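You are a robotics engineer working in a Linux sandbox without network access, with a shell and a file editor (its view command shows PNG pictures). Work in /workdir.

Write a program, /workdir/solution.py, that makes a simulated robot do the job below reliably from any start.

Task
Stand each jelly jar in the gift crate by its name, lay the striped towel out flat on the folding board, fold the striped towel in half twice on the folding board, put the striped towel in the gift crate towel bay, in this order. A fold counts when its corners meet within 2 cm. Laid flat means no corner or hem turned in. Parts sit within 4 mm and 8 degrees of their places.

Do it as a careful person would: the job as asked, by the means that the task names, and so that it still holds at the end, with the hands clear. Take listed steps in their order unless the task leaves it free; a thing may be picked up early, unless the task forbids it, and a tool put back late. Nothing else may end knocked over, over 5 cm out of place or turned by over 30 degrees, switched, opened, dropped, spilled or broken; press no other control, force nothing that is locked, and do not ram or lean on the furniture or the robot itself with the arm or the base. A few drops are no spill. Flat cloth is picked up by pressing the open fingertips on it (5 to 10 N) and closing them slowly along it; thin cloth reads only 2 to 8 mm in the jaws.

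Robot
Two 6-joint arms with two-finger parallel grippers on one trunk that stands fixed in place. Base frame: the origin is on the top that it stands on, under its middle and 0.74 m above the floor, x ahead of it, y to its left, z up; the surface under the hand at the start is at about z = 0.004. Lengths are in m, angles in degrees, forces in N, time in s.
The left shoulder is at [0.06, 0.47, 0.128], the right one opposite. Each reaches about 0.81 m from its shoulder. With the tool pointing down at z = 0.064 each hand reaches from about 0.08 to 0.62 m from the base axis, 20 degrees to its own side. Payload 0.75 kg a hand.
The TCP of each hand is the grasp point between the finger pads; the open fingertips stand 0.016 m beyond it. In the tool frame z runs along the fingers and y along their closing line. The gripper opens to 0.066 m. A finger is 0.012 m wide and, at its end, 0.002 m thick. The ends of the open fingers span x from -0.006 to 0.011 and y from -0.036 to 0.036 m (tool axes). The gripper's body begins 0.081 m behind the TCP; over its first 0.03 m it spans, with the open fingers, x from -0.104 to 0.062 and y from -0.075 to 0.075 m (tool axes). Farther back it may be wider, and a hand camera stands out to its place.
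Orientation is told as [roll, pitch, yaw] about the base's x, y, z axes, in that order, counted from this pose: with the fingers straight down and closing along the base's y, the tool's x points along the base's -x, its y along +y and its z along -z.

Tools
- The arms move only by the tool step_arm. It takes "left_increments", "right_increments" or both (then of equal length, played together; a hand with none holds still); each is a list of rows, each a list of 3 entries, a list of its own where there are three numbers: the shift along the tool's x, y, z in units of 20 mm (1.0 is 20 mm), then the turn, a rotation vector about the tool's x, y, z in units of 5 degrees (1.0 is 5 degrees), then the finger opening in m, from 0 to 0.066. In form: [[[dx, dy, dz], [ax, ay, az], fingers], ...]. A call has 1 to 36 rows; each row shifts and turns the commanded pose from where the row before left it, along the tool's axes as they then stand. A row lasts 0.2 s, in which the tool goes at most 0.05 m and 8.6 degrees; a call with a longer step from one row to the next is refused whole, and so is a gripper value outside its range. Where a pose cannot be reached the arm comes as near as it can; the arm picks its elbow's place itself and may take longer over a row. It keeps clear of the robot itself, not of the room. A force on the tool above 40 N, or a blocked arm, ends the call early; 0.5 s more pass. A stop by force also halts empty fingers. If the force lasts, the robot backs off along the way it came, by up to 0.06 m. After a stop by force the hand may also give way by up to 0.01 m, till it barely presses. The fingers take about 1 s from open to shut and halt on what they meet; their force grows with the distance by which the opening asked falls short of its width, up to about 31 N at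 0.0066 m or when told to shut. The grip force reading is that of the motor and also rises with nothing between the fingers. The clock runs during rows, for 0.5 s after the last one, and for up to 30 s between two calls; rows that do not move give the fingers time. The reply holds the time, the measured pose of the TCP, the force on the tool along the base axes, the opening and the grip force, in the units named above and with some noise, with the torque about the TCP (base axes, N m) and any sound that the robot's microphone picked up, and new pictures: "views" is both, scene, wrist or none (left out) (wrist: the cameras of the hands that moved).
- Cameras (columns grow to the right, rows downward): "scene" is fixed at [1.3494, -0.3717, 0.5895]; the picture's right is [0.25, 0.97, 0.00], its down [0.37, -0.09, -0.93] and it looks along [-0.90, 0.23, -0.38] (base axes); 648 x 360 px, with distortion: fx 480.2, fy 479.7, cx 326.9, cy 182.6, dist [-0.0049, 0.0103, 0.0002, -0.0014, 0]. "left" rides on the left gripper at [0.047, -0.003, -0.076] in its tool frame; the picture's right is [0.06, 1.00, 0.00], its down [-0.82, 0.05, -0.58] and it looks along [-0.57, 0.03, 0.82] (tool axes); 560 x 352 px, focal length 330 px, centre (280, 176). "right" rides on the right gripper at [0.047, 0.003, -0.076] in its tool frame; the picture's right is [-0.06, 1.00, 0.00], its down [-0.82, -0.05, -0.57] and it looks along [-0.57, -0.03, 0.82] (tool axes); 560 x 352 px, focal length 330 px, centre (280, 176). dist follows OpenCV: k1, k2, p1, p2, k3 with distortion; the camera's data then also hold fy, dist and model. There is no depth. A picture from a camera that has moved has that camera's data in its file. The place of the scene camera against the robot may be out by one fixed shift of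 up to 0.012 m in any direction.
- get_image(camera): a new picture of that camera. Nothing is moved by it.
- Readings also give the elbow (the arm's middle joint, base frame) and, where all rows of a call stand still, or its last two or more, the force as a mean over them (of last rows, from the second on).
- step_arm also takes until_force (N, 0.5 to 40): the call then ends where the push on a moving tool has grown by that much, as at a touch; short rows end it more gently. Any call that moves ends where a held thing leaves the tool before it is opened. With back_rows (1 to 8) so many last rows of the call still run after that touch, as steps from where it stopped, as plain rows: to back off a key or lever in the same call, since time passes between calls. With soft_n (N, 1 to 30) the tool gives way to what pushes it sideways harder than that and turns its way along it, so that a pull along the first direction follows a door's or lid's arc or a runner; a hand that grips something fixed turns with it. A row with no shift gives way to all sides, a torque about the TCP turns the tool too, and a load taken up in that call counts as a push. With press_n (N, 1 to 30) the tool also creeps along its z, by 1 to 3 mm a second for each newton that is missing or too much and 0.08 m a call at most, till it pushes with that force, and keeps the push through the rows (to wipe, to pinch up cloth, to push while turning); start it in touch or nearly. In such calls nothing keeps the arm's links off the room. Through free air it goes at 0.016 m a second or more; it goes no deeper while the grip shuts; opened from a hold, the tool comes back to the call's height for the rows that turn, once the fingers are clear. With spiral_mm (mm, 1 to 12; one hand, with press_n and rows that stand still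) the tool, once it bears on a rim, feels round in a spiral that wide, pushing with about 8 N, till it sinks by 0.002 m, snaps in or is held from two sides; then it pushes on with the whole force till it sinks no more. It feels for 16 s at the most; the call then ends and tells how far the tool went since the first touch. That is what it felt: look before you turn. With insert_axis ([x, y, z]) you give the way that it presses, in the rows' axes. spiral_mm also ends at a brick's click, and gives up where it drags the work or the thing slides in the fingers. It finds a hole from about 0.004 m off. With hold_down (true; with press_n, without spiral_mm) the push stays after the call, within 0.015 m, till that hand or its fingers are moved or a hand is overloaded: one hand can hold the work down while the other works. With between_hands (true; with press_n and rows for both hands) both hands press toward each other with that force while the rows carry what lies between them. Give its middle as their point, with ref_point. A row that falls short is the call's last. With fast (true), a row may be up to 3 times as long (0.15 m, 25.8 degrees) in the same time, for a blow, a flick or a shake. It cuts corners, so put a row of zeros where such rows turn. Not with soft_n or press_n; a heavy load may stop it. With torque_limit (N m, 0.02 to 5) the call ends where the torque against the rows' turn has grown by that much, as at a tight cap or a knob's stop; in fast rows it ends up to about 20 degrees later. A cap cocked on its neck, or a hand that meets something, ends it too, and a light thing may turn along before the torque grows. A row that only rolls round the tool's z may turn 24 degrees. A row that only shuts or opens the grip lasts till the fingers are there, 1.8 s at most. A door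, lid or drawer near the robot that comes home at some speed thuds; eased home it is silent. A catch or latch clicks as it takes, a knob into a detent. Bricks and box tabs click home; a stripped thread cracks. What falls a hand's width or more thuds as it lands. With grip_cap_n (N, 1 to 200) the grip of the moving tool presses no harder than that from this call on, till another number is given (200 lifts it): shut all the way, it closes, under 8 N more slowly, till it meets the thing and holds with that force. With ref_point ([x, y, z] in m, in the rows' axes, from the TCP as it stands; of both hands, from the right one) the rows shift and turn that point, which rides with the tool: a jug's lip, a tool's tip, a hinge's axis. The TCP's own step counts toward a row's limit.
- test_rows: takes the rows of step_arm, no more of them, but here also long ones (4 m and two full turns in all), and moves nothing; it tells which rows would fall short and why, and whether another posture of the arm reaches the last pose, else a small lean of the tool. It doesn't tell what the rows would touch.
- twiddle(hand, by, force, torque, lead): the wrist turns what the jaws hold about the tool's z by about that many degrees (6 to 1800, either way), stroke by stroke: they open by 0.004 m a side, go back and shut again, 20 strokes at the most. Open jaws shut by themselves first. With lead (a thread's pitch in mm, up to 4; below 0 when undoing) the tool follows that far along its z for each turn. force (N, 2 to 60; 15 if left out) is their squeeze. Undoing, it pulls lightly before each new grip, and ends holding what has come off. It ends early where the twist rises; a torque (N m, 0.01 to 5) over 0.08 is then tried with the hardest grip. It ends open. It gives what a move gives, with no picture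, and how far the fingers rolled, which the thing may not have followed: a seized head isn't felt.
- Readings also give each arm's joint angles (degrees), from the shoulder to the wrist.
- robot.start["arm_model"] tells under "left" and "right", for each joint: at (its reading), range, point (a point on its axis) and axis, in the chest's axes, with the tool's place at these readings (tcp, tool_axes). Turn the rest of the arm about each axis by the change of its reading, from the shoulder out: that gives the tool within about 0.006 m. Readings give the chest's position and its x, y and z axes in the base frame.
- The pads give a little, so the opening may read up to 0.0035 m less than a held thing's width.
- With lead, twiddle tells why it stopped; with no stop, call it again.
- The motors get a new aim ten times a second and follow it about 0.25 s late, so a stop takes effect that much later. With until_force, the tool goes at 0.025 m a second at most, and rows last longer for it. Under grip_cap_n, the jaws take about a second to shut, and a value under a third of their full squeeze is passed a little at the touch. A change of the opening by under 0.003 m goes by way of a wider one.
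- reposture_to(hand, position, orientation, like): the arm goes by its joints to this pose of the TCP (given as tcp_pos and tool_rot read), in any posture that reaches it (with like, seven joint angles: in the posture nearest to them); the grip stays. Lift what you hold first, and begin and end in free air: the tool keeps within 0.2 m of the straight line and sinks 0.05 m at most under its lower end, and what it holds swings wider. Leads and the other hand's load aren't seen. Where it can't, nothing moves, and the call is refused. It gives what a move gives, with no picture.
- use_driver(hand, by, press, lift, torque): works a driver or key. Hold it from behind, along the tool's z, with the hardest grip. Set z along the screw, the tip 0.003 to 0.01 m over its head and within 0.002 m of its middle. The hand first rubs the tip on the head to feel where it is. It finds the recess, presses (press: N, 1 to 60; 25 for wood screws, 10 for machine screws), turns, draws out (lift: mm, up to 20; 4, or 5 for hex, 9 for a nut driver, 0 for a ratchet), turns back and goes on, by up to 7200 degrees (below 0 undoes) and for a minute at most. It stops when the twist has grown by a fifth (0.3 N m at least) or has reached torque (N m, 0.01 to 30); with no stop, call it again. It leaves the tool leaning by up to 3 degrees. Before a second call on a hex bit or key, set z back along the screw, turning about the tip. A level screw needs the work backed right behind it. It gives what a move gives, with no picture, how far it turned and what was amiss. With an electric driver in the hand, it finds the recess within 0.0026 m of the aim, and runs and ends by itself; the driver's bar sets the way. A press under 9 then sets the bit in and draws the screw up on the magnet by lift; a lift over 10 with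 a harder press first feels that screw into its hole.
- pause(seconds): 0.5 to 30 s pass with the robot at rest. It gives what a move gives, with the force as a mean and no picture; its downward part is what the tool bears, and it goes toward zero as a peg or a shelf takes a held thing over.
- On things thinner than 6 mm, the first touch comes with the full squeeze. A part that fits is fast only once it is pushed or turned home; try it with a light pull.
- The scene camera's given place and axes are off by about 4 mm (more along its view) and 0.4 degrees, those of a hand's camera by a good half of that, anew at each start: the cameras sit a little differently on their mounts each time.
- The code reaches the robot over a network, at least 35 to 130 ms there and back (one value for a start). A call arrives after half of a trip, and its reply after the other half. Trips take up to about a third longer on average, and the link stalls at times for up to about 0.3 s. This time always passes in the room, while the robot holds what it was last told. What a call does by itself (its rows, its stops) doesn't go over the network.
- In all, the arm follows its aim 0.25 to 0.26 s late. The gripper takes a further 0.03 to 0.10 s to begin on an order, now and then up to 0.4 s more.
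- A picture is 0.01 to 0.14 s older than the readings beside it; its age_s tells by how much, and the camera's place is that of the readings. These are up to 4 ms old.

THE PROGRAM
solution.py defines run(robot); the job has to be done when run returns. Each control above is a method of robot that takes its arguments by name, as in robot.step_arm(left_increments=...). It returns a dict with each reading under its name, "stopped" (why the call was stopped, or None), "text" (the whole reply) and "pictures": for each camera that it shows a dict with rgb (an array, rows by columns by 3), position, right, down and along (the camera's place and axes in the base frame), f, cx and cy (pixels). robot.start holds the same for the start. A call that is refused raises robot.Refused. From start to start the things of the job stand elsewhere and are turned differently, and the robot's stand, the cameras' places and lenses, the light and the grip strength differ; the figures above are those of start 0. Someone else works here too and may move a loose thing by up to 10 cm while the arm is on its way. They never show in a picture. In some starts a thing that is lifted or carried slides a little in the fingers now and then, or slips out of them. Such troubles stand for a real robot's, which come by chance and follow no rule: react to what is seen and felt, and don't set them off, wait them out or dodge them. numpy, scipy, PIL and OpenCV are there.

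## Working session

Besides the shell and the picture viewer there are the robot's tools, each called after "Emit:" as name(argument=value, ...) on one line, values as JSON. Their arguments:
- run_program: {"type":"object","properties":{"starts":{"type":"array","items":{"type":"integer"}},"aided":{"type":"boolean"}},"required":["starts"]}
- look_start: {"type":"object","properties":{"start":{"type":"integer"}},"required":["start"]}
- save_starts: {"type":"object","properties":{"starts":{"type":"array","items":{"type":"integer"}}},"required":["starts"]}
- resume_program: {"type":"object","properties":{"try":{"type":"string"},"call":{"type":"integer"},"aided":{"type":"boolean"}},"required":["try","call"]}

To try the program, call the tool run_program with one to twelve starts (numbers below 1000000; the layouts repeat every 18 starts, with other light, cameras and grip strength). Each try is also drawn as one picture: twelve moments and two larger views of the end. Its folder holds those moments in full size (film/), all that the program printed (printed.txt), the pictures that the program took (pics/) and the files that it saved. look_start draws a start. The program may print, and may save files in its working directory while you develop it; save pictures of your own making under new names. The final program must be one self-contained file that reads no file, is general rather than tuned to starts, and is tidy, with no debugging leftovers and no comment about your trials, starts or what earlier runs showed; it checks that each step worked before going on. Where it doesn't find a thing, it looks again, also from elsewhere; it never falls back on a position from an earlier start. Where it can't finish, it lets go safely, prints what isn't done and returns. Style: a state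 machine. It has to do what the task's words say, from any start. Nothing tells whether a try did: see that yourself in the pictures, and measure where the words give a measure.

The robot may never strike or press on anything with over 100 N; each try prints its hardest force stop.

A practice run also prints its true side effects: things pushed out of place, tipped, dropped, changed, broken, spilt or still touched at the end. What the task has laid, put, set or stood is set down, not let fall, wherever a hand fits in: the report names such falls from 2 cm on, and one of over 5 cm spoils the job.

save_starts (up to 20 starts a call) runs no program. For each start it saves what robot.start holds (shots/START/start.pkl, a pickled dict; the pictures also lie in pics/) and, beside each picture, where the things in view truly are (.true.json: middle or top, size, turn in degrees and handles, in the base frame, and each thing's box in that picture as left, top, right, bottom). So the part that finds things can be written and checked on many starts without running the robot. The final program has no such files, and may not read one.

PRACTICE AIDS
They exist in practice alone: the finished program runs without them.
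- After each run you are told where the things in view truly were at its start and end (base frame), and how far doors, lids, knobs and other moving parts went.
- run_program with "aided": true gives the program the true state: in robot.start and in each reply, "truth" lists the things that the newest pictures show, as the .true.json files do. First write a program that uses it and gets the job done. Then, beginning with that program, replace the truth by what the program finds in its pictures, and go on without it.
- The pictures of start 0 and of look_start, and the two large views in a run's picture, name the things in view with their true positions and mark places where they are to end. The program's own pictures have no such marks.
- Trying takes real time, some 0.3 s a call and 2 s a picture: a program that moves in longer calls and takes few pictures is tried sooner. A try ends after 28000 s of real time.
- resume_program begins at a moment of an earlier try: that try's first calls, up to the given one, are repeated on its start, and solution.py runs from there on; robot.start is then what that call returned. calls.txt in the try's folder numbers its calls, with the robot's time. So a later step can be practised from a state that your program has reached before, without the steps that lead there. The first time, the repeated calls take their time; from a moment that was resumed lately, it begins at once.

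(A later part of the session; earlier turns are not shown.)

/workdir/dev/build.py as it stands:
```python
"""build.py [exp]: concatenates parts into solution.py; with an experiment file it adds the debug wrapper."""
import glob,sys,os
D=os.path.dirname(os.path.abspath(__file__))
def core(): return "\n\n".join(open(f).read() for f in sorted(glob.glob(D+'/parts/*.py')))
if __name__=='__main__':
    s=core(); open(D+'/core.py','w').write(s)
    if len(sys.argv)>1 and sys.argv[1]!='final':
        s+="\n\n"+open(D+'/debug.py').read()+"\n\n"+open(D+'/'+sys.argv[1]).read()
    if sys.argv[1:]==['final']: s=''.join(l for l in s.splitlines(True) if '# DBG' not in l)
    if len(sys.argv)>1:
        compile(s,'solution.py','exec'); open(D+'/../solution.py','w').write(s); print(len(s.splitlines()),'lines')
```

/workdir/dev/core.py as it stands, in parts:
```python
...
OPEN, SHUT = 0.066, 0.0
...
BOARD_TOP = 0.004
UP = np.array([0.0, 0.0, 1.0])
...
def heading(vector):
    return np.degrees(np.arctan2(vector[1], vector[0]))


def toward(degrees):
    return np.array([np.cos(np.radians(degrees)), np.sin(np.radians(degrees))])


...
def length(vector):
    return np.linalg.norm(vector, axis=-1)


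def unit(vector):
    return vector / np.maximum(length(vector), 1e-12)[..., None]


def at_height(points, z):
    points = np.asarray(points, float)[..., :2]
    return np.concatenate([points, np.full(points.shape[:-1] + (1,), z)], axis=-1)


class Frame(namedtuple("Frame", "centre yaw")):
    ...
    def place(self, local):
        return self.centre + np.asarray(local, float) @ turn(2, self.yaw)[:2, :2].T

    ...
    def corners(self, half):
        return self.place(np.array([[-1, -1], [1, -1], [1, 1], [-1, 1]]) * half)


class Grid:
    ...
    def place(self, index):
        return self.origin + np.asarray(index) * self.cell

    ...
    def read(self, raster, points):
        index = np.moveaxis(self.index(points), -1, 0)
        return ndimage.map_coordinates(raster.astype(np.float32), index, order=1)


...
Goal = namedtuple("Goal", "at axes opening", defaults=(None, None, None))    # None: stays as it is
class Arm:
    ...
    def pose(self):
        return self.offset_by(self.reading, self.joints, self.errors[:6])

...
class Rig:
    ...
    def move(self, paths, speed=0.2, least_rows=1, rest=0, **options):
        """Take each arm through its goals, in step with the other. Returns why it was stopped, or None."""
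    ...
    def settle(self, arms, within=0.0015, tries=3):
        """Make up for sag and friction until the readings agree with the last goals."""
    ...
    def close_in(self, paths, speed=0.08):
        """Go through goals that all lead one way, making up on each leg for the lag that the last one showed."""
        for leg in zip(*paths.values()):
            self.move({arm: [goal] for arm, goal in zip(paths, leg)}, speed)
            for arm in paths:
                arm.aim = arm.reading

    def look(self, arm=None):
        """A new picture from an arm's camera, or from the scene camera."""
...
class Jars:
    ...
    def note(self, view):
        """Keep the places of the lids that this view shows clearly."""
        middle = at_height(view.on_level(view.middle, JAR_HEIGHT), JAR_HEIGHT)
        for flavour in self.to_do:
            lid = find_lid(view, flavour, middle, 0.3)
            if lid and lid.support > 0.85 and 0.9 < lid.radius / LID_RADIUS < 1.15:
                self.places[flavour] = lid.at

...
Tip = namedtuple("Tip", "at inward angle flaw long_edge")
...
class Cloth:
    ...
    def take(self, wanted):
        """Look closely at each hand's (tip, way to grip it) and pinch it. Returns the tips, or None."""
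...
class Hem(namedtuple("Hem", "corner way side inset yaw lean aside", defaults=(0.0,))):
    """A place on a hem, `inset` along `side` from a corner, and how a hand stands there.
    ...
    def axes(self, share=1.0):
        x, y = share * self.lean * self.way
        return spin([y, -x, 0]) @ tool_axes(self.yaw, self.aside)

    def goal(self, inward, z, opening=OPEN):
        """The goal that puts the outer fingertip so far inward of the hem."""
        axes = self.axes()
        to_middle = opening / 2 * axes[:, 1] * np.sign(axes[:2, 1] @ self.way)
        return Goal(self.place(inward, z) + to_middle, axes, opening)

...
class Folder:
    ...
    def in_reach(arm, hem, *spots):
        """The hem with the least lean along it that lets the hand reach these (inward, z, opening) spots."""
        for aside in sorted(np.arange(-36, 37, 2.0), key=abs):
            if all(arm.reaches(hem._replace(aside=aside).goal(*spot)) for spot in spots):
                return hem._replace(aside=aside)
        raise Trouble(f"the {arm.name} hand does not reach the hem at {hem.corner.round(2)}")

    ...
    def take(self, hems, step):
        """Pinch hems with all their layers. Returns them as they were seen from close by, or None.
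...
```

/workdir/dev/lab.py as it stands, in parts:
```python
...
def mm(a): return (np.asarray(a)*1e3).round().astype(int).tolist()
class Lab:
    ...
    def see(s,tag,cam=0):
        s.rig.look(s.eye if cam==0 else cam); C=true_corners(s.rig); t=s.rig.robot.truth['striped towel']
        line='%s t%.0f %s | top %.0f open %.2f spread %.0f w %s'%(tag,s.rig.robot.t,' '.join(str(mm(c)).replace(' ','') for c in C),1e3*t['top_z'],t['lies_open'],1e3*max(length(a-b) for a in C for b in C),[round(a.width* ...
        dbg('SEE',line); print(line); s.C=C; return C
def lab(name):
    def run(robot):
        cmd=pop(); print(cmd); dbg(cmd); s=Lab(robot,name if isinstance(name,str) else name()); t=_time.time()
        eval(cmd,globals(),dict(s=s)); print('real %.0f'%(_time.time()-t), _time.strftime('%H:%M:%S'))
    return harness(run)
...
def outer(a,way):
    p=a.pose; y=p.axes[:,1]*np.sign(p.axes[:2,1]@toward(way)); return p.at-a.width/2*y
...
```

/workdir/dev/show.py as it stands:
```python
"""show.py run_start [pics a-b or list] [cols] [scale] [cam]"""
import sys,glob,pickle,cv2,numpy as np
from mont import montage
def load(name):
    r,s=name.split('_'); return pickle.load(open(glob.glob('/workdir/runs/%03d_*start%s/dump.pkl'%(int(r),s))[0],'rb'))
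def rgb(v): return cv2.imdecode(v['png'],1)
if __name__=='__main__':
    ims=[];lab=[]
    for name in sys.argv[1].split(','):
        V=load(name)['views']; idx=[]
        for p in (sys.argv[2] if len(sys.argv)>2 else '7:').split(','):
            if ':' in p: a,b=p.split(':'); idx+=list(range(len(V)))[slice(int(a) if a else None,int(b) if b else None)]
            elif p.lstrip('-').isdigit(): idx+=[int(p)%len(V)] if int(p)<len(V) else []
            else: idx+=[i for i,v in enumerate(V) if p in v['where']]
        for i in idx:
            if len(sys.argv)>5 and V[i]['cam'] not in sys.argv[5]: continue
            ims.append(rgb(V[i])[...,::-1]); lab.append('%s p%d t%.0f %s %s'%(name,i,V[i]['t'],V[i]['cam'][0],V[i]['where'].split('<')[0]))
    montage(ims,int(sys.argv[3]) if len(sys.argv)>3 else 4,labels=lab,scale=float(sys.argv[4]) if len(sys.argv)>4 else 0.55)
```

```bash
cd /workdir/dev; grep -E '^(NOTE|RESULT|HEM|STYLE|STATE|Trace|  File|[A-Z][a-z]+Error)|reach|stop' ../runs/033_start11/dbg.txt | cut -c1-250; python show.py 33_11 '1:' 5 0.6
```

```text
STATE survey 261.3
STATE spread 261.3
STATE fold_lengthwise 262.8
STYLE 0 A
HEM left [0.4193 0.0348] 0.0015000000000000295 None
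HEM right [ 0.4253 -0.3225] -0.002499999999999974 None
NOTE TOUCH left t275 outer d -9.4 z 4.0 w 61.5 F [ 7.1 -9.3 11.4] at [397, -8, 5] corner [418, 35] aside 2.0 C [[166,39,5],[422,41,5],[430,-314,9],[180,-310,5]]
NOTE TOUCH right t275 outer d -10.4 z 2.2 w 64.3 F [0.  0.4 9.7] at [405, -284, 3] corner [428, -322] aside 0.0 C [[166,39,5],[422,41,5],[430,-314,9],[180,-310,5]]
NOTE SHUT left t278 outer d 31.1 z 5.1 w 8.2 F [  8.9 -13.2  10.5] at [384, -12, 5] corner [418, 35] aside 2.0 C [[179,39,5],[399,29,5],[412,-311,7],[197,-314,5]]
NOTE SHUT right t278 outer d 24.6 z 3.8 w 9.5 F [ 7.2  2.7 11.5] at [398, -284, 4] corner [428, -322] aside 0.0 C [[179,39,5],[399,29,5],[412,-311,7],[197,-314,5]]
NOTE PULLED left t280 outer d 35.4 z 13.0 w 8.2 F [-12.2  18.3  -0.9] at [379, -8, 13] corner [418, 35] aside 2.0 C [[178,38,5],[395,36,13],[400,-316,11],[195,-313,5]]
NOTE PULLED right t280 outer d 37.2 z 7.7 w 9.5 F [-0.6 -1.3 -5.2] at [385, -289, 8] corner [428, -322] aside 0.0 C [[178,38,5],[395,36,13],[400,-316,11],[195,-313,5]]
HEM left [0.1756 0.0339] -0.0004999999999999723 None
HEM right [ 0.1859 -0.3118] 0.004500000000000032 None
NOTE ARC150 left t283 outer d 50.3 z 40.3 w 2.0 F [  2.6 -11.7   0.1] at [227, 0, 41] corner [175, 34] aside 2.0 C [[173,36,5],[239,35,52],[244,-304,56],[195,-312,5]]
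NOTE ARC150 right t283 outer d 36.4 z 49.3 w 9.2 F [2.  4.1 2.7] at [230, -274, 51] corner [190, -312] aside 0.0 C [[173,36,5],[239,35,52],[244,-304,56],[195,-312,5]]
HEM left [0.1751 0.0339] None None
HEM right [ 0.1904 -0.3117] -0.0014999999999999731 None
NOTE ARC180 left t285 outer d 39.2 z 17.1 w 2.0 F [ 2.2 -1.9  4.8] at [216, -1, 17] corner [175, 34] aside 2.0 C [[173,36,5],[228,35,28],[238,-304,26],[192,-311,5]]
NOTE ARC180 right t285 outer d 32.6 z 19.1 w 9.2 F [2.2 0.  4.9] at [225, -273, 21] corner [189, -312] aside 0.0 C [[173,36,5],[228,35,28],[238,-304,26],[192,-311,5]]
NOTE DOWN left t287 outer d 38.8 z 19.8 w 2.0 F [-0.8 10.1 -0.2] at [216, -5, 20] corner [175, 34] aside 2.0 C [[173,36,5],[228,32,31],[241,-303,26],[192,-311,5]]
NOTE DOWN right t287 outer d 35.8 z 19.0 w 9.2 F [-1.9 -2.1  1.5] at [228, -272, 21] corner [189, -312] aside 0.0 C [[173,36,5],[228,32,31],[241,-303,26],[192,-311,5]]
STATE check_strip 292.7
RESULT [0.127 0.354] 0-1 [-56, -7, -8] 3-2 [-21, -6, -14] 0-3 [-19, 347, 0] 1-2 [16, 348, -6] spread 356 open 0.47 top 22 c0 [0.173, 0.036, 0.005] ('| size', array([0.1324, 0.3586]), 'gaps', array([0.021, 0.005, 0.013, 0.018]), 'dent 0.023', Frame(ce
STATE fold_across 301.5
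STYLE 1 A
HEM right [ 0.16   -0.3143] 0.005500000000000033 0.018500000000000044
NOTE TOUCH right t317 outer d -6.5 z 3.5 w 62.6 F [-1.9 -2.7  6.5] at [234, -287, 4] corner [179, -310] aside 0.0 C [[173,36,5],[229,43,13],[213,-305,19],[192,-311,5]]
NOTE SHUT right t320 outer d 25.4 z 4.6 w 15.6 F [-1.8 -7.2  7.4] at [235, -279, 5] corner [179, -310] aside 0.0 C [[175,25,5],[232,30,14],[220,-310,22],[199,-299,5]]
NOTE PULLED right t322 outer d 11.4 z 21.2 w 15.6 F [ 4.5  6.3 -1.3] at [231, -293, 22] corner [179, -310] aside 0.0 C [[175,13,5],[233,17,13],[216,-324,41],[197,-305,8]]
HEM right [0.1752 0.0162] -0.0014999999999999731 None
NOTE ARC150 right t326 outer d 57.6 z 67.0 w 6.8 F [ -3.5 -15.4  -1.9] at [221, -45, 68] corner [175, 18] aside 0.0 C [[176,10,5],[232,15,15],[208,-49,105],[193,-69,79]]
HEM right [0.1753 0.0177] -0.0004999999999999723 -0.015999999999999986
NOTE ARC180 right t328 outer d 39.4 z 16.2 w 7.1 F [ -3.3 -14.9   2.1] at [221, -27, 17] corner [159, 19] aside 0.0 C [[176,10,5],[236,13,17],[209,-31,55],[195,-53,29]]
NOTE DOWN right t331 outer d 36.6 z 20.0 w 6.8 F [ 5.3 16.5 -1.5] at [206, -23, 21] corner [159, 19] aside 0.0 C [[167,15,5],[228,21,13],[190,-26,60],[179,-49,33]]
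STATE check_pack 335.7
RESULT [0.127 0.177] 0-1 [-64, -6, -7] 3-2 [-12, -81, 5] 0-3 [-3, 60, -5] 1-2 [49, -15, 7] spread 90 open 0.23 top 34 c0 [0.167, 0.015, 0.005] ('| size', array([0.136 , 0.1846]), 'gaps', array([0.005, 0.024, 0.03 , 0.014]), 'dent 0.026', Frame(centre
STATE stow 344.2
STATE check_pack 356.0
RESULT [0.127 0.177] 0-1 [-64, -5, -8] 3-2 [-13, -83, 5] 0-3 [-2, 61, -5] 1-2 [49, -17, 8] spread 91 open 0.23 top 34 c0 [0.169, -0.01, 0.005] ('| size', array([0.1352, 0.1842]), 'gaps', array([0.003, 0.019, 0.028, 0.012]), 'dent 0.024', Frame(centre
STATE stow 361.1
STYLE 2 A
HEM left [0.153  0.0038] 0.018500000000000044 None
NOTE TOUCH left t375 outer d -8.0 z 3.9 w 61.9 F [-3.   9.5  7.8] at [208, -31, 6] corner [155, -15] aside 0.0 C [[169,-10,5],[233,-5,13],[184,12,5],[169,-67,10]]
NOTE SHUT left t377 outer d 32.0 z 6.8 w 8.2 F [-4.6 13.2  9.7] at [213, -44, 7] corner [155, -15] aside 0.0 C [[186,-34,22],[235,-28,18],[193,-4,35],[186,-67,17]]
NOTE LIFTED left t381 outer d 58.2 z 193.0 w 7.1 F [  4.  -10.8   0. ] at [218, -69, 194] corner [155, -15] aside 0.0 C [[192,-50,202],[239,-51,203],[196,-26,212],[190,-90,205]]
NOTE IN left t390 outer d 27.3 z 19.1 w 7.5 F [-9.4  6.   4.8] at [400, 198, 19] corner [432, 251] aside 0.0 C [[415,217,34],[411,180,29],[452,225,32],[376,236,25]]
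STATE check 393.2
RESULT [0.127 0.177] 0-1 [-1, 37, 8] 3-2 [-75, 10, 7] 0-3 [52, -23, 3] 1-2 [-22, -50, 2] spread 80 open 0.25 top 46 c0 [0.435, 0.218, 0.017] ('| size', array([0.1384, 0.1839]), 'gaps', array([0.019, 0.024, 0.029, 0.008]), 'dent 0.027', Frame(centre=a
```

View /workdir/tmp/m.png

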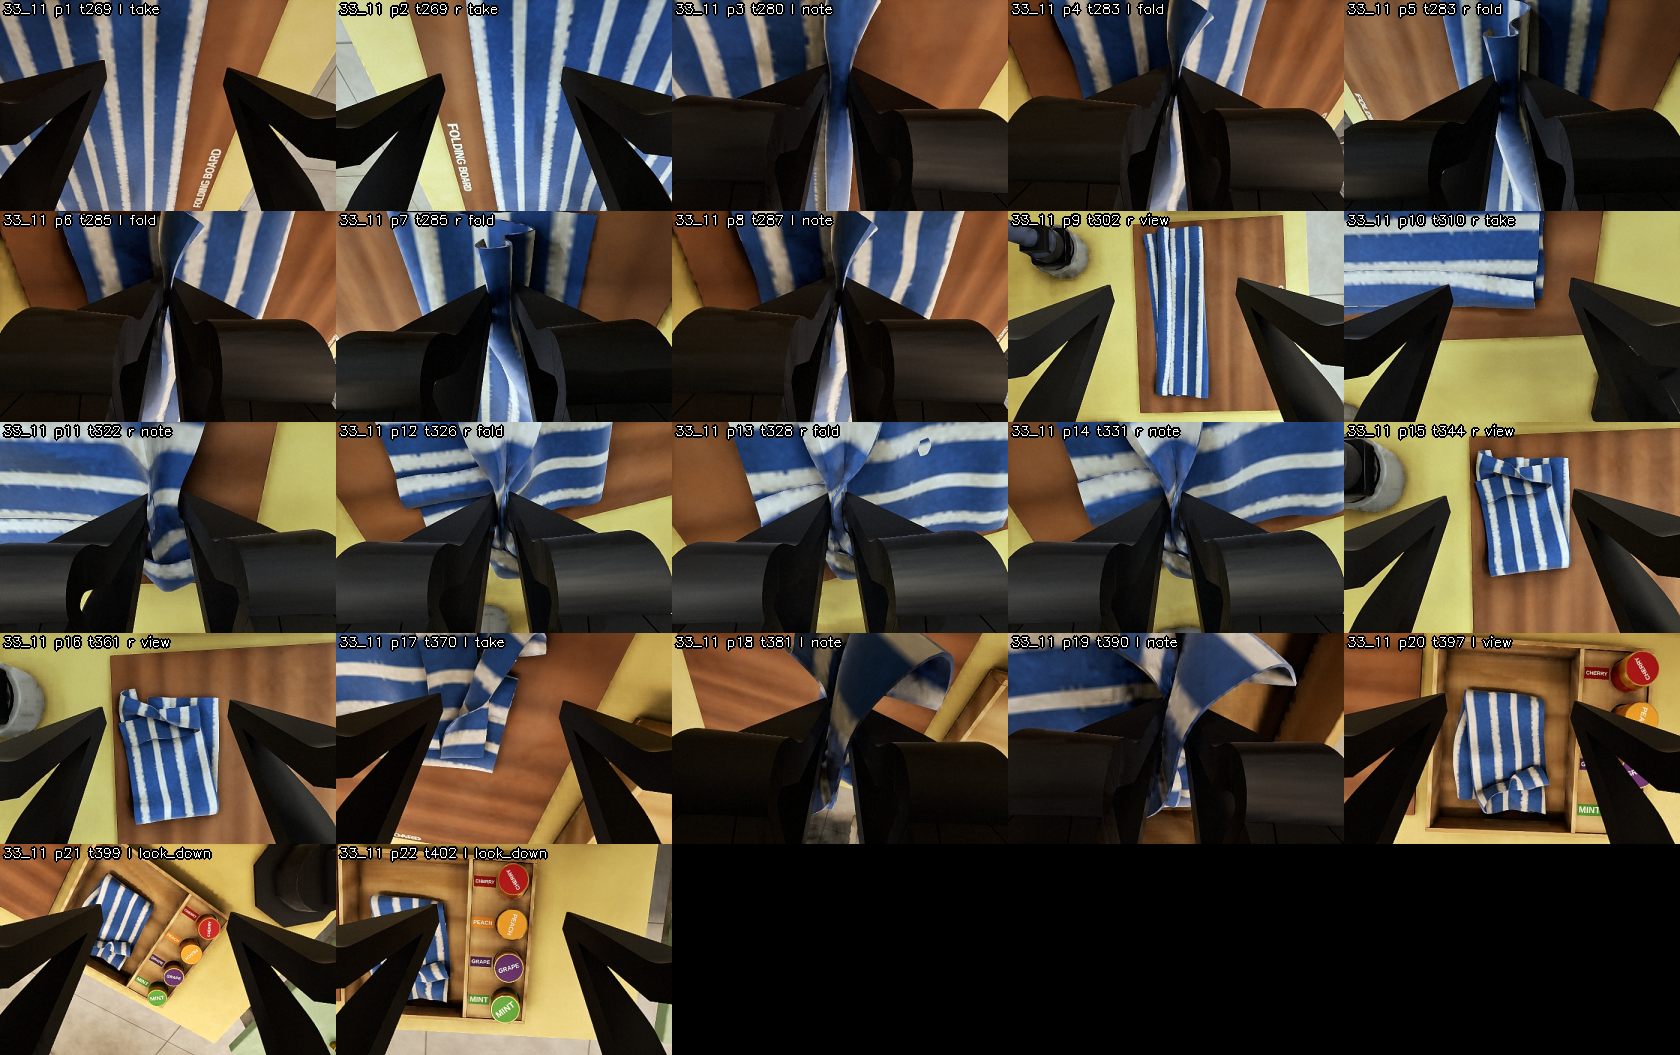

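```bash
cd /workdir/dev; cat f1.py; grep -H -E '^(RESULT|VARIANT|WIDTHS|UP|DOWN [0-9]|LOOSE)' ../runs/022_*/dbg.txt | sed 's/..\/runs\/022_start//; s/\/dbg.txt//' | grep -E 'VARIANT|RESULT .0.127 0.354' | sed "s/array//g; s/'gaps'.*//" | cut -c1-200
```

```text
from t3 import *
import os
rows=[];ims=[];lab=[]
for d in sorted(glob.glob('/workdir/runs/0[12][0129]_start*')):
    r,s=os.path.basename(d).split('_start')
    if int(r) not in(12,20,21) or not os.path.exists(d+'/dump.pkl'): continue
    for i,w in enumerate(views_of('%s_%s'%(r,s))):
        t=w.rec['truth'].get('striped towel')
        if w.arm and w.rec['where'].startswith('overview') and t and t['lies_open']>=0.9:
            o=Outline([w],np.array(t['centre'][:2]),0.26); b=Rectangle(o); P,ok=o.border(); Q=b.frame.local(P)
            dent=(b.size/2-abs(Q)).min(axis=1); k=dent.argmax(); C=np.array(t['own_corners']); E=length(C-np.roll(C,1,0))*1e3
            print(r,s,i,'open %.2f top %d'%(t['lies_open'],t['top_z']*1e3),'E',E.round(),'| share %.3f'%(o.area/TOWEL.prod()),(b.size*1e3).round(),'gaps',(b.gaps*1e3).round(),'dent %.0f'%(dent[k]*1e3),'' if ok.all() else 'CUT')
            if t['lies_open']>=0.93: ims.append(drawn(o)[110:-110,40:-40]); lab.append('%s %s %d %.2f'%(r,s,i,t['lies_open']))
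montage(ims[:20],5,labels=lab,scale=0.6)
0:VARIANT 1 0.028 4
0:RESULT [0.127 0.354] 0-1 [23, 21, 6] 3-2 [-19, 18, -4] 0-3 [24, 354, 6] 1-2 [-18, 351, -4] spread 372 open 0.52 top 22 c0 [0.226, 0.1, 0.011] ('| size', ([0.1421, 0.3672]), 
11:VARIANT -1 0.052 None
11:RESULT [0.127 0.354] 0-1 [-6, 9, 2] 3-2 [0, 9, -5] 0-3 [-18, 350, -3] 1-2 [-12, 350, -10] spread 360 open 0.52 top 17 c0 [0.306, 0.045, 0.009] ('| size', ([0.1266, 0.3567]), 
12:VARIANT 1 0.028 4
12:RESULT [0.127 0.354] 0-1 [-20, 18, 4] 3-2 [-9, 2, -2] 0-3 [8, 355, 6] 1-2 [19, 339, 0] spread 357 open 0.51 top 22 c0 [0.209, 0.148, 0.011] ('| size', ([0.131 , 0.3557]), 
15:VARIANT -1 0.052 4
15:RESULT [0.127 0.354] 0-1 [-23, -4, 2] 3-2 [5, -9, 7] 0-3 [-32, -346, 0] 1-2 [-4, -351, 5] spread 356 open 0.51 top 21 c0 [0.285, -0.305, 0.012] ('| size', ([0.1469, 0.3613]), 
17:VARIANT -1 0.028 None
2:VARIANT 1 0.052 None
2:RESULT [0.127 0.354] 0-1 [-30, 19, 0] 3-2 [-31, 6, 0] 0-3 [-33, 354, 0] 1-2 [-34, 341, 0] spread 366 open 0.52 top 33 c0 [0.191, -0.021, 0.005] ('| size', ([0.1345, 0.3596]), 
3:VARIANT -1 0.052 4
3:RESULT [0.127 0.354] 0-1 [-4, 3, -11] 3-2 [-18, 17, -2] 0-3 [11, 340, 0] 1-2 [-3, 354, 9] spread 357 open 0.51 top 16 c0 [0.31, 0.048, 0.005] ('| size', ([0.1288, 0.3549]), 
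5:VARIANT -1 0.028 None
5:RESULT [0.127 0.354] 0-1 [-19, -1, 4] 3-2 [-17, 3, 9] 0-3 [-11, -352, -5] 1-2 [-9, -348, 0] spread 352 open 0.51 top 23 c0 [0.285, -0.356, 0.009] ('| size', ([0.1263, 0.3543]), 
6:VARIANT 1 0.052 4
6:RESULT [0.127 0.354] 0-1 [-6, 3, 5] 3-2 [-2, 14, 8] 0-3 [-41, 342, -7] 1-2 [-37, 353, -4] spread 359 open 0.50 top 20 c0 [0.184, -0.016, 0.01] ('| size', ([0.1321, 0.3516]), 
7:VARIANT -1 0.052 None
7:RESULT [0.127 0.354] 0-1 [-14, -11, -11] 3-2 [7, -9, -1] 0-3 [-21, -350, -4] 1-2 [0, -348, 6] spread 359 open 0.52 top 21 c0 [0.296, -0.313, 0.005] ('| size', ([0.1374, 0.3591]), 
8:VARIANT 1 0.028 None
8:RESULT [0.127 0.354] 0-1 [2, -2, -12] 3-2 [16, -3, -4] 0-3 [4, -352, 0] 1-2 [18, -353, 8] spread 356 open 0.51 top 21 c0 [0.215, -0.315, 0.005] ('| size', ([0.1316, 0.3539]), 
9:VARIANT -1 0.028 4
9:RESULT [0.127 0.354] 0-1 [0, -4, 7] 3-2 [1, -7, 0] 0-3 [17, -353, 4] 1-2 [18, -356, -3] spread 360 open 0.52 top 15 c0 [0.317, -0.312, 0.012] ('| size', ([0.1306, 0.3587]), 
```

```bash
cd /workdir; for r in 023 024 025 026 027 028 029 030; do echo "== $r"; cat runs/${r}_start11/printed.txt | cut -c1-170 | head -40; done
```

```text
== 023
drags(s)
start t310 [306,45,9] [312,36,7] [324,-314,17] [324,-305,12] | top 17 open 0.52 spread 360 w []
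 pressed Fz 3.2 z 10.2 t318 [306,45,9] [312,36,7] [325,-315,13] [325,-305,6] | top 16 open 0.52 spread 361 w [4.1]
slid [0, -12] f1 went [1, -11, -4] t321 [306,45,9] [312,36,7] [324,-317,13] [325,-307,6] | top 17 open 0.52 spread 362 w [4.1]
 pressed Fz 5.5 z 6.4 t325 [306,45,9] [312,36,7] [323,-317,12] [325,-307,5] | top 17 open 0.52 spread 362 w [4.1]
slid [15, 0] f4 went [9, 2, -1] t328 [305,45,9] [311,36,7] [332,-315,12] [333,-306,5] | top 17 open 0.52 spread 361 w [4.1]
 pressed Fz 3.4 z 9.4 t335 [305,46,8] [311,36,7] [332,-315,12] [333,-306,5] | top 17 open 0.52 spread 362 w [4.4, 4.1]
slid [15, 0] f1 went [7, 0, -3] t338 [311,45,8] [316,35,6] [332,-316,13] [333,-306,6] | top 18 open 0.51 spread 362 w [4.1, 4.1]
 pressed Fz 11.0 z 6.1 t342 [312,42,5] [317,32,6] [332,-316,12] [333,-306,6] | top 18 open 0.51 spread 359 w [4.1, 4.1]
slid [0, 12] f8 went [-3, 5, 0] t345 [305,55,8] [310,46,7] [333,-308,12] [334,-298,6] | top 16 open 0.52 spread 364 w [4.1, 4.1]
real 94 13:28:27
== 024
waterfall(s,0.004,0.056,10,1,4)
start t310 [306,45,9] [312,36,7] [324,-314,17] [324,-305,12] | top 17 open 0.52 spread 360 w []
pinched t322 [296,25,13] [300,24,29] [324,-314,15] [325,-305,6] | top 39 open 0.47 spread 340 w [6.5]
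hang t332 [293,85,340] [294,89,354] [338,67,29] [299,55,22] | top 363 open 0.07 spread 334 w [6.1]
half t336 [314,-112,189] [315,-103,201] [326,41,5] [309,42,6] | top 218 open 0.27 spread 243 w [6.1]
down t342 [294,27,14] [304,27,22] [328,40,5] [310,41,6] | top 48 open 0.27 spread 37 w [4.4]
pressed t343 [298,23,12] [307,22,20] [330,36,5] [313,37,6] | top 48 open 0.27 spread 35 w [4.4]
opened t346 [295,31,15] [313,3,44] [329,41,5] [312,43,6] | top 48 open 0.27 spread 57 w []
end t347 [295,41,8] [309,38,24] [328,46,5] [310,48,6] | top 48 open 0.27 spread 34 w []
real 126 13:31:51
== 025
classic(s,0.004,0.056,10,1,0)
start t310 [306,45,9] [312,36,7] [324,-314,17] [324,-305,12] | top 17 open 0.52 spread 360 w []
pinched t322 [305,37,9] [310,28,7] [309,-295,19] [309,-293,18] | top 38 open 0.47 spread 332 w [9.2]
down t332 [305,37,9] [310,28,7] [295,-63,58] [330,-145,13] | top 78 open 0.30 spread 184 w [9.2]
opened t334 [305,37,9] [310,28,7] [301,-29,24] [331,-145,5] | top 41 open 0.31 spread 184 w []
end t335 [305,37,9] [310,28,7] [301,-29,24] [331,-145,5] | top 41 open 0.31 spread 184 w []
real 80 13:34:00
== 026
fold2(s,0.018,0.05,0.018,0.025,25)
start t310 [306,45,9] [312,36,7] [324,-314,17] [324,-305,12] | top 17 open 0.52 spread 360 w []
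dragged t322 [304,-4,9] [310,-13,7] [327,-367,11] [329,-357,5] | top 17 open 0.52 spread 364 w [8.2]
low t329 [304,-4,9] [310,-13,7] [327,-367,11] [329,-357,5] | top 17 open 0.52 spread 364 w []
in t330 [304,-4,9] [310,-13,7] [327,-367,11] [329,-357,5] | top 17 open 0.52 spread 364 w []
shut t333 [306,-8,9] [312,-18,6] [317,-352,13] [327,-355,14] | top 30 open 0.51 spread 348 w [3.1]
top t337 [306,-8,9] [312,-18,6] [296,-173,126] [350,-240,5] | top 136 open 0.38 spread 236 w [2.7]
down t342 [302,9,9] [308,-1,7] [292,-28,34] [348,-164,5] | top 41 open 0.31 spread 179 w [2.7]
down t342 [302,9,9] [308,-1,7] [293,-28,34] [348,-164,5] | top 41 open 0.31 spread 179 w [2.7]
end t345 [302,9,9] [308,-1,7] [290,-14,25] [349,-164,5] | top 39 open 0.31 spread 179 w [14.6]
end t348 [302,9,9] [308,-1,7] [290,-14,25] [349,-164,5] | top 39 open 0.31 spread 179 w []
real 103 13:57:07
== 027
fold2(s,0.022,0.05,0.018,0.025,25)
start t310 [306,45,9] [312,36,7] [324,-314,17] [324,-305,12] | top 17 open 0.52 spread 360 w []
dragged t323 [305,-6,9] [310,-15,7] [327,-370,11] [329,-359,5] | top 17 open 0.52 spread 365 w [8.2]
  want [-45, 250] is [-54, 236] [ 1.7 -2.7  4.7]
  want [-36, 120] is [-36, 121] [ 1.2 -2.6  4.9]
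  want [-28, 60] is [-28, 59] [ 1.5 -1.4  3.9]
  want [-20, 35] is [-20, 39] [ 0.7 -1.7  4.9]
  want [-12, 20] is [-11, 20] [ 3.3 -1.7  1. ]
  want [-4, 20] is [-5, 13] [ 4.2 -3.4 -0.8]
  want [4, 20] is [3, 14] [ 5.9 -4.8 -5. ]
  want [10, 20] is [12, 18] [ 7.1 -2.8 -4.7]
in t333 [305,-6,9] [310,-15,7] [323,-365,6] [325,-356,7] | top 20 open 0.51 spread 359 w []
in2 t334 [305,-6,9] [310,-15,7] [322,-360,8] [323,-351,12] | top 24 open 0.51 spread 354 w []
[20, 8]
shut t336 [306,-9,9] [311,-19,7] [324,-355,12] [315,-353,5] | top 28 open 0.50 spread 346 w [3.7]
[20, 13]
top t340 [306,-9,9] [311,-19,7] [311,-168,131] [304,-178,120] | top 134 open 0.30 spread 202 w [3.4]
down t344 [302,0,9] [308,-8,7] [304,-30,36] [291,-45,34] | top 40 open 0.25 spread 53 w [3.4]
down t344 [302,0,9] [308,-8,7] [304,-30,36] [291,-45,34] | top 40 open 0.25 spread 53 w [3.4]
end t347 [302,1,7] [308,-8,7] [296,15,5] [301,0,14] | top 28 open 0.26 spread 26 w [15.6]
end t350 [302,1,7] [308,-8,7] [296,15,5] [301,0,14] | top 28 open 0.26 spread 26 w []
real 125 14:01:40
== 028
fold2(s,0.02,0.05,0.025,0.025,25)
start t310 [306,45,9] [312,36,7] [324,-314,17] [324,-305,12] | top 17 open 0.52 spread 360 w []
dragged t322 [305,-4,9] [311,-14,7] [327,-367,11] [329,-357,5] | top 17 open 0.53 spread 364 w [8.2]
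  want [-40, 200] is [-49, 179] [ 1.8 -2.7  4.8]
  want [-28, 80] is [-28, 78] [ 2.  -2.9  3.7]
  want [-18, 40] is [-18, 36] [ 1.8 -1.4  3.5]
  want [-8, 20] is [-7, 19] [ 1.9 -2.   2.8]
  want [0, 20] is [0, 18] [ 3.1 -1.4  1. ]
  want [7, 20] is [6, 13] [ 4.5 -4.8 -1.7]
in t331 [305,-4,9] [311,-14,7] [323,-366,14] [327,-354,11] | top 18 open 0.51 spread 362 w []
raised t333 [305,-4,9] [311,-14,7] [318,-342,54] [327,-354,13] | top 54 open 0.51 spread 351 w []
[18, 28]
in2 t334 [305,-4,9] [311,-14,7] [311,-351,43] [327,-354,13] | top 43 open 0.51 spread 351 w []
[36, 20]
shut t336 [305,-4,9] [310,-14,7] [309,-340,39] [330,-350,13] | top 39 open 0.51 spread 347 w [2.4]
[37, 19]
down t345 [304,-2,9] [310,-11,7] [284,-19,43] [333,-172,5] | top 45 open 0.30 spread 173 w [2.4]
end t348 [304,-2,9] [310,-11,7] [281,6,7] [333,-171,5] | top 42 open 0.30 spread 184 w [15.3]
end t351 [304,-2,9] [310,-11,7] [281,6,7] [333,-171,5] | top 42 open 0.30 spread 184 w []
real 117 14:05:47
== 029
fold2(s,0,0.05,0.025,0.025,25)
start t310 [306,45,9] [312,36,7] [324,-314,17] [324,-305,12] | top 17 open 0.52 spread 360 w []
  want [-40, 200] is [-36, 275] [ 2.2 -2.2  4.1]
  want [-28, 80] is [-28, 122] [ 1.6 -1.3  4.7]
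  want [-18, 40] is [-18, 71] [ 3.4 -2.2  3.4]
  want [-8, 20] is [-8, 51] [ 1.  -2.9  6.2]
  want [0, 20] is [-3, 54] [ 4.2 -2.8 -2.6]
  want [7, 20] is [11, 56] [ 2.6 -1.7  2.9]
in t320 [306,45,9] [312,36,7] [316,-314,13] [319,-303,9] | top 22 open 0.51 spread 359 w []
raised t322 [306,45,9] [312,36,7] [306,-312,9] [320,-303,13] | top 39 open 0.51 spread 357 w []
[16, 28]
in2 t323 [306,45,9] [312,36,7] [300,-301,7] [320,-304,10] | top 38 open 0.51 spread 349 w []
[34, 20]
shut t325 [306,45,9] [312,36,7] [301,-287,7] [320,-303,13] | top 29 open 0.51 spread 348 w [2.4]
[35, 21]
down t334 [306,45,9] [312,36,7] [297,-8,43] [343,-130,5] | top 49 open 0.31 spread 179 w [2.4]
end t336 [306,45,9] [312,36,7] [292,32,27] [344,-130,5] | top 48 open 0.31 spread 179 w [15.3]
end t340 [306,45,9] [312,36,7] [292,33,27] [344,-130,5] | top 48 open 0.31 spread 179 w []
real 87 14:08:10
== 030
trials(s,[(15,0.02,0.01),(30,0.02,0.005),(45,0.022,0.003,0.05),(30,0.03,0.01,0.05)])
start t310 [306,45,9] [312,36,7] [324,-314,17] [324,-305,12] | top 17 open 0.52 spread 360 w []
(15, 0.02, 0.01)
 pushed None t319 [306,45,9] [312,36,7] [318,-313,19] [321,-303,9] | top 24 open 0.51 spread 358 w []
 lifted t323 [307,39,9] [313,28,6] [317,-276,74] [313,-278,66] | top 91 open 0.45 spread 322 w [3.1]
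 released t327 [307,39,9] [312,28,6] [321,-313,6] [322,-306,9] | top 24 open 0.50 spread 352 w []
(30, 0.02, 0.005)
 pushed None t334 [307,39,9] [312,28,6] [319,-312,5] [322,-306,9] | top 26 open 0.50 spread 351 w []
 lifted t338 [306,38,9] [312,27,6] [318,-283,66] [310,-286,55] | top 87 open 0.46 spread 327 w [3.1]
 released t342 [306,38,9] [312,27,6] [323,-315,5] [319,-306,5] | top 24 open 0.50 spread 353 w []
(45, 0.022, 0.003, 0.05)
 pushed None t349 [306,38,9] [312,27,6] [323,-315,5] [319,-306,5] | top 25 open 0.50 spread 353 w []
 lifted t353 [306,38,9] [312,27,6] [318,-292,60] [310,-290,50] | top 84 open 0.46 spread 334 w [3.4]
 released t357 [306,38,9] [312,27,6] [329,-308,6] [323,-306,5] | top 24 open 0.50 spread 347 w []
(30, 0.03, 0.01, 0.05)
 pushed None t364 [306,38,9] [312,27,6] [325,-308,7] [323,-304,5] | top 27 open 0.49 spread 347 w []
 lifted t369 [305,38,9] [311,27,6] [327,-274,64] [322,-269,60] | top 98 open 0.44 spread 318 w [4.1]
 released t373 [305,38,9] [311,27,6] [330,-313,5] [330,-304,5] | top 30 open 0.49 spread 352 w []
real 159 14:27:19
```

```bash
cd /workdir/dev; cat > x6.py <<'E'
exec(open('/workdir/dev/lab.py').read())
class TB:
    def __init__(b,C):
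        C=C[:,:2]; b.corners=np.array([C[np.argmin(C@d)] for d in ([1,1],[-1,1],[-1,-1],[1,-1])])
        b.along=unit(b.corners[2]+b.corners[3]-b.corners[0]-b.corners[1]); b.across=toward(heading(b.along)-90)
        b.tips=[Tip(c,*[None]*4) for c in b.corners]
def upto(s,style,lean,z=0.022,overhang=0.04,inset=0.04):
    rig,F=s.rig,s.F; F.STYLES=style*3; box=TB(s.see('start',None)); hems,ends={},{}
    for arm,(far,near) in zip(rig.arms,((2,3),(1,0))):
        side=-arm.side*box.along
        hems[arm]=Hem(box.corners[far],-box.across,side,inset,heading(side),0)
        ends[arm]=hems[arm]._replace(corner=box.corners[near]+0.01*box.across,way=box.across,lean=lean)
    hems=F.take(hems,0); starts={a:at_height(a.pose.at,0.016) for a in hems}
    ends={a:e._replace(aside=hems[a].aside) for a,e in ends.items()}
    def arc(arm,angle):
        way=ends[arm].place(overhang,z)-starts[arm]; cosine,sine=toward(angle)
        ln=np.interp(angle,[0,120],[-hems[arm].lean,ends[arm].lean])
        return Goal(starts[arm]+(1-cosine)/2*way+0.4*sine*length(way)*UP,ends[arm]._replace(lean=ln).axes())
    rig.move({a:[arc(a,t) for t in(50,90,120,150,180)] for a in hems},speed=0.09); rig.settle(list(hems),0.002,2)
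    s.see('down %s'%[mm(a.pose.at) for a in hems],s.R); return ends,overhang
def release(s,eo,stages):
    "stages: (leading fingertip gone, z, opening, lean share, rows, rest)"
    ends,o=eo; rig=s.rig
    for k,(gone,z,opening,share,rows,rest) in enumerate(stages):
        rig.move({a:[e._replace(lean=share*e.lean).goal(o-gone,z,opening)] for a,e in ends.items()},least_rows=rows,rest=rest)
        s.see(' stage %d'%k,s.L if k==len(stages)-1 else s.R)
        if k==0: rig.look(s.L)
    rig.look(s.R)
R1=[(0.004,0.022,0.06,1,4,4),(0.05,0.017,0.03,1,8,0),(0.07,0.07,0.03,0,4,0)]
run=lab('22_11')
E
python build.py x6.py; cat > queue.txt <<'E'
release(s,upto(s,'A',0),R1)
release(s,upto(s,'B',15),R1)
E
```

```text
1894 lines
```

Emit:
resume_program(try="022_start11", call=196, aided=true)

```text
start 11: the program ran to its end; ended at 288 s after 23 calls; force stops 0; side effects: none; picture: runs/034_start11/film.png
truly, at the start (base frame, m): cherry jelly jar middle [0.015, 0.235, 0.032], turned 152.0 degrees; peach jelly jar middle [0.153, 0.11, 0.032], turned -51.0 degrees; grape jelly jar middle [0.081, 0.314, 0.032], turned 58.0 degrees; mint jelly jar middle [0.139, 0.228, 0.032], turned 98.0 degrees; striped towel middle [0.398, -0.468, 0.018], its own corners [[0.317, -0.56, 0.001], [0.326, -0.5, 0.001], [0.388, -0.358, 0.004], [0.419, -0.487, 0.025]], 28% lying open; folding board top [0.31, -0.145, 0.004], turned 90.0 degrees; gift crate towel bay top [0.345, 0.192, 0.006], turned 90.0 degrees; gift crate middle [0.345, 0.24, 0.021], turned 90.0 degrees
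truly, at the end (base frame, m): cherry jelly jar middle [0.254, 0.353, 0.038], turned -146.0 degrees; peach jelly jar middle [0.315, 0.355, 0.038], turned -14.0 degrees; grape jelly jar middle [0.377, 0.355, 0.038], turned 111.0 degrees; mint jelly jar middle [0.439, 0.353, 0.038], turned 130.0 degrees; striped towel middle [0.241, -0.136, 0.008], its own corners [[0.173, 0.035, 0.005], [0.222, 0.04, 0.012], [0.224, -0.307, 0.017], [0.197, -0.312, 0.005]], 46% lying open; folding board top [0.31, -0.145, 0.004], turned 90.0 degrees; gift crate middle [0.345, 0.24, 0.021], turned 90.0 degrees
release(s,upto(s,'A',0),R1)
start t261 [166,39,5] [422,41,5] [431,-314,9] [180,-310,5] | top 14 open 0.99 spread 441 w []
down [[216, 2, 17], [226, -270, 20]] t282 [174,35,5] [228,34,19] [251,-298,14] [198,-312,5] | top 41 open 0.47 spread 348 w [2.0, 2.4]
 stage 0 t284 [173,35,5] [229,37,10] [259,-298,9] [198,-312,5] | top 38 open 0.46 spread 350 w []
 stage 1 t287 [173,35,5] [205,31,22] [224,-307,17] [197,-312,5] | top 23 open 0.46 spread 348 w []
 stage 2 t288 [173,35,5] [222,40,12] [224,-307,17] [197,-312,5] | top 21 open 0.46 spread 353 w []
real 70 15:45:30
```

Emit:
resume_program(try="022_start11", call=196, aided=true)

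```text
start 11: the program ran to its end; ended at 292 s after 25 calls; force stops 0; side effects: none; picture: runs/035_start11/film.png
truly, at the start (base frame, m): cherry jelly jar middle [0.015, 0.235, 0.032], turned 152.0 degrees; peach jelly jar middle [0.153, 0.11, 0.032], turned -51.0 degrees; grape jelly jar middle [0.081, 0.314, 0.032], turned 58.0 degrees; mint jelly jar middle [0.139, 0.228, 0.032], turned 98.0 degrees; striped towel middle [0.398, -0.468, 0.018], its own corners [[0.317, -0.56, 0.001], [0.326, -0.5, 0.001], [0.388, -0.358, 0.004], [0.419, -0.487, 0.025]], 28% lying open; folding board top [0.31, -0.145, 0.004], turned 90.0 degrees; gift crate towel bay top [0.345, 0.192, 0.006], turned 90.0 degrees; gift crate middle [0.345, 0.24, 0.021], turned 90.0 degrees
truly, at the end (base frame, m): cherry jelly jar middle [0.254, 0.353, 0.038], turned -146.0 degrees; peach jelly jar middle [0.315, 0.355, 0.038], turned -14.0 degrees; grape jelly jar middle [0.377, 0.355, 0.038], turned 111.0 degrees; mint jelly jar middle [0.439, 0.353, 0.038], turned 130.0 degrees; striped towel middle [0.24, -0.134, 0.008], its own corners [[0.177, 0.039, 0.005], [0.233, 0.038, 0.012], [0.249, -0.303, 0.014], [0.189, -0.307, 0.005]], 45% lying open; folding board top [0.31, -0.145, 0.004], turned 90.0 degrees; gift crate middle [0.345, 0.24, 0.021], turned 90.0 degrees
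release(s,upto(s,'B',15),R1)
start t261 [166,39,5] [422,41,5] [431,-314,9] [180,-310,5] | top 14 open 0.99 spread 441 w []
down [[215, 2, 16], [229, -267, 21]] t286 [176,37,5] [234,38,10] [253,-290,24] [191,-307,5] | top 38 open 0.45 spread 348 w [2.0, 2.4]
 stage 0 t288 [177,38,5] [243,36,9] [262,-297,11] [190,-307,5] | top 35 open 0.45 spread 347 w []
 stage 1 t291 [177,39,5] [233,38,12] [248,-304,14] [189,-307,5] | top 22 open 0.45 spread 350 w []
 stage 2 t292 [177,39,5] [233,38,12] [249,-303,14] [189,-307,5] | top 23 open 0.45 spread 350 w []
real 99 15:48:06
```

```bash
cd /workdir/dev; python show.py 34_11,35_11 '3:' 6 0.55
```

```text
(no output)
```

View /workdir/tmp/m.png

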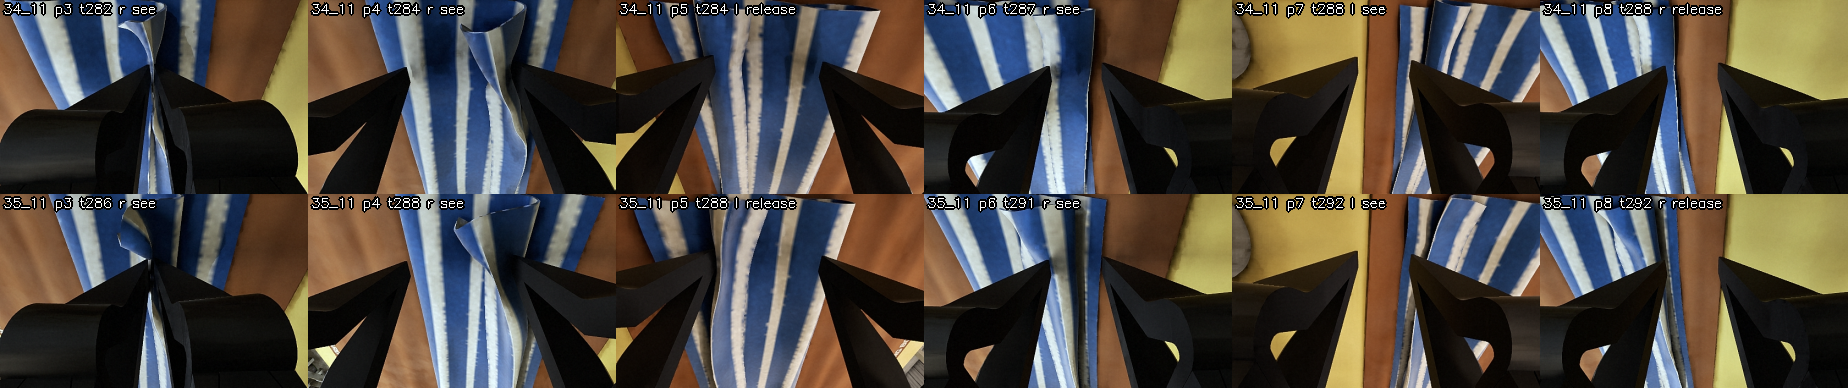

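```bash
cd /workdir/dev; cat >> x6.py <<'E'
def take2(s,hems,lean,opening,push,more,force=5,run_up=0.008):
    rig=s.rig
    hems={a:s.F.in_reach(a,h._replace(lean=lean),(-run_up,0.03,opening),(push,BOARD_TOP,opening)) for a,h in hems.items()}
    rig.move({a:[h.goal(-run_up,0.045,opening)] for a,h in hems.items()},speed=0.25)
    rig.close_in({a:[h.goal(-run_up,BOARD_TOP+z,opening) for z in(0.025,0.012,0.004)] for a,h in hems.items()},0.15)
    rig.move({a:[Goal()] for a in hems},least_rows=4,press_n=force); note(s.F,'TOUCH',hems)
    floor=lambda a:a.pose.at[2]-a.width/2*abs(a.pose.axes[2,1])
    d=lambda a:'%.0f'%(1e3*(outer(a,heading(hems[a].way))-hems[a].place(0,0))[:2]@hems[a].way)
    if push>-run_up: rig.move({a:[h.goal(push,floor(a),opening)] for a,h in hems.items()},speed=0.025,press_n=force)
    out='pushed to '+' '.join(map(d,hems))
    rig.move({a:[h.goal(push+more,floor(a),SHUT)] for a,h in hems.items()},least_rows=int(3+opening*80),rest=2,press_n=force)
    print(out,'shut at',*map(d,hems),'w',[round(a.width*1e3,1) for a in hems],'aside',[h.aside for h in hems.values()])
    rig.move({a:[Goal(a.pose.at+0.02*UP,h.axes(),SHUT)] for a,h in hems.items()},speed=0.06)
    return hems
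def trial(s,*P,lean=20,z=0.022,overhang=0.02,inset=0.04,**k):
    rig,F=s.rig,s.F; box=TB(s.see('start',None)); hems,ends={},{}
    for arm,(far,near) in zip(rig.arms,((2,3),(1,0))):
        side=-arm.side*box.along
        hems[arm]=Hem(box.corners[far],-box.across,side,inset,heading(side),0)
        ends[arm]=hems[arm]._replace(corner=box.corners[near],way=box.across,lean=lean)
    hems=take2(s,hems,*P,**k); starts={a:at_height(a.pose.at,0.016) for a in hems}
    if not any(map(s.cloth.holds,hems)): return print('both missed')
    ends={a:e._replace(aside=hems[a].aside) for a,e in ends.items()}
    def arc(arm,angle):
        way=ends[arm].place(overhang,z)-starts[arm]; cosine,sine=toward(angle)
        ln=np.interp(angle,[0,120],[-hems[arm].lean,ends[arm].lean])
        return Goal(starts[arm]+(1-cosine)/2*way+0.4*sine*length(way)*UP,ends[arm]._replace(lean=ln).axes())
    rig.move({a:[arc(a,t) for t in(50,90,120,150,180)] for a in hems},speed=0.1); rig.settle(list(hems),0.003,1)
    at={a:a.pose.at for a in hems}
    rig.look(s.L); s.see('down %s'%[mm(a.pose.at) for a in hems],s.R)
    rig.move({a:[Goal(e.place(overhang-0.004,z),None,0.018)] for a,e in ends.items()},rest=2)
    rig.move({a:[Goal(e.place(overhang-0.024,z+0.02))] for a,e in ends.items()},0.04)
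    rig.move({a:[Goal(e.place(overhang-0.049,z+0.02),e.axes(0.5)),Goal(e.place(overhang-0.049,0.085),e.axes(0))] for a,e in ends.items()},0.07)
    C=s.see('end',None); print('OVERHANG',mm([at[s.L][0]-C[1][0],at[s.R][0]-C[2][0]]))
E
python build.py x6.py; cat > queue.txt <<'E'
trial(s,22,0.03,0.012,0.008)
trial(s,22,0.066,0.02,0.008)
trial(s,22,0.066,0.002,0.012)
trial(s,12,0.025,0.015,0.008)
E
```

```text
1928 lines
```

Emit:
resume_program(try="022_start11", call=196, aided=true)

```text
start 11: the program ran to its end; ended at 286 s after 17 calls; force stops 0; side effects: none; picture: runs/036_start11/film.png
truly, at the start (base frame, m): cherry jelly jar middle [0.015, 0.235, 0.032], turned 152.0 degrees; peach jelly jar middle [0.153, 0.11, 0.032], turned -51.0 degrees; grape jelly jar middle [0.081, 0.314, 0.032], turned 58.0 degrees; mint jelly jar middle [0.139, 0.228, 0.032], turned 98.0 degrees; striped towel middle [0.398, -0.468, 0.018], its own corners [[0.317, -0.56, 0.001], [0.326, -0.5, 0.001], [0.388, -0.358, 0.004], [0.419, -0.487, 0.025]], 28% lying open; folding board top [0.31, -0.145, 0.004], turned 90.0 degrees; gift crate towel bay top [0.345, 0.192, 0.006], turned 90.0 degrees; gift crate middle [0.345, 0.24, 0.021], turned 90.0 degrees
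truly, at the end (base frame, m): cherry jelly jar middle [0.254, 0.353, 0.038], turned -146.0 degrees; peach jelly jar middle [0.315, 0.355, 0.038], turned -14.0 degrees; grape jelly jar middle [0.377, 0.355, 0.038], turned 111.0 degrees; mint jelly jar middle [0.439, 0.353, 0.038], turned 130.0 degrees; striped towel middle [0.258, -0.118, 0.009], its own corners [[0.148, 0.043, 0.005], [0.178, 0.036, 0.018], [0.421, -0.203, 0.009], [0.196, -0.309, 0.005]], 66% lying open; folding board top [0.31, -0.145, 0.004], turned 90.0 degrees; gift crate middle [0.345, 0.24, 0.021], turned 90.0 degrees
trial(s,22,0.03,0.012,0.008)
start t261 [166,39,5] [422,41,5] [431,-314,9] [180,-310,5] | top 14 open 0.99 spread 441 w []
pushed to -3 3 shut at 25 25 w [2.0, 0.0] aside [np.float64(20.0), np.float64(0.0)]
down [[182, 0, 17], [196, -269, 21]] t281 [149,43,5] [177,30,22] [419,-202,9] [196,-309,5] | top 36 open 0.65 spread 365 w [1.4, 0.0]
end t285 [148,43,5] [178,36,18] [421,-203,9] [196,-309,5] | top 35 open 0.66 spread 368 w [18.4, 18.0]
OVERHANG [4, -225]
real 60 15:53:15
```

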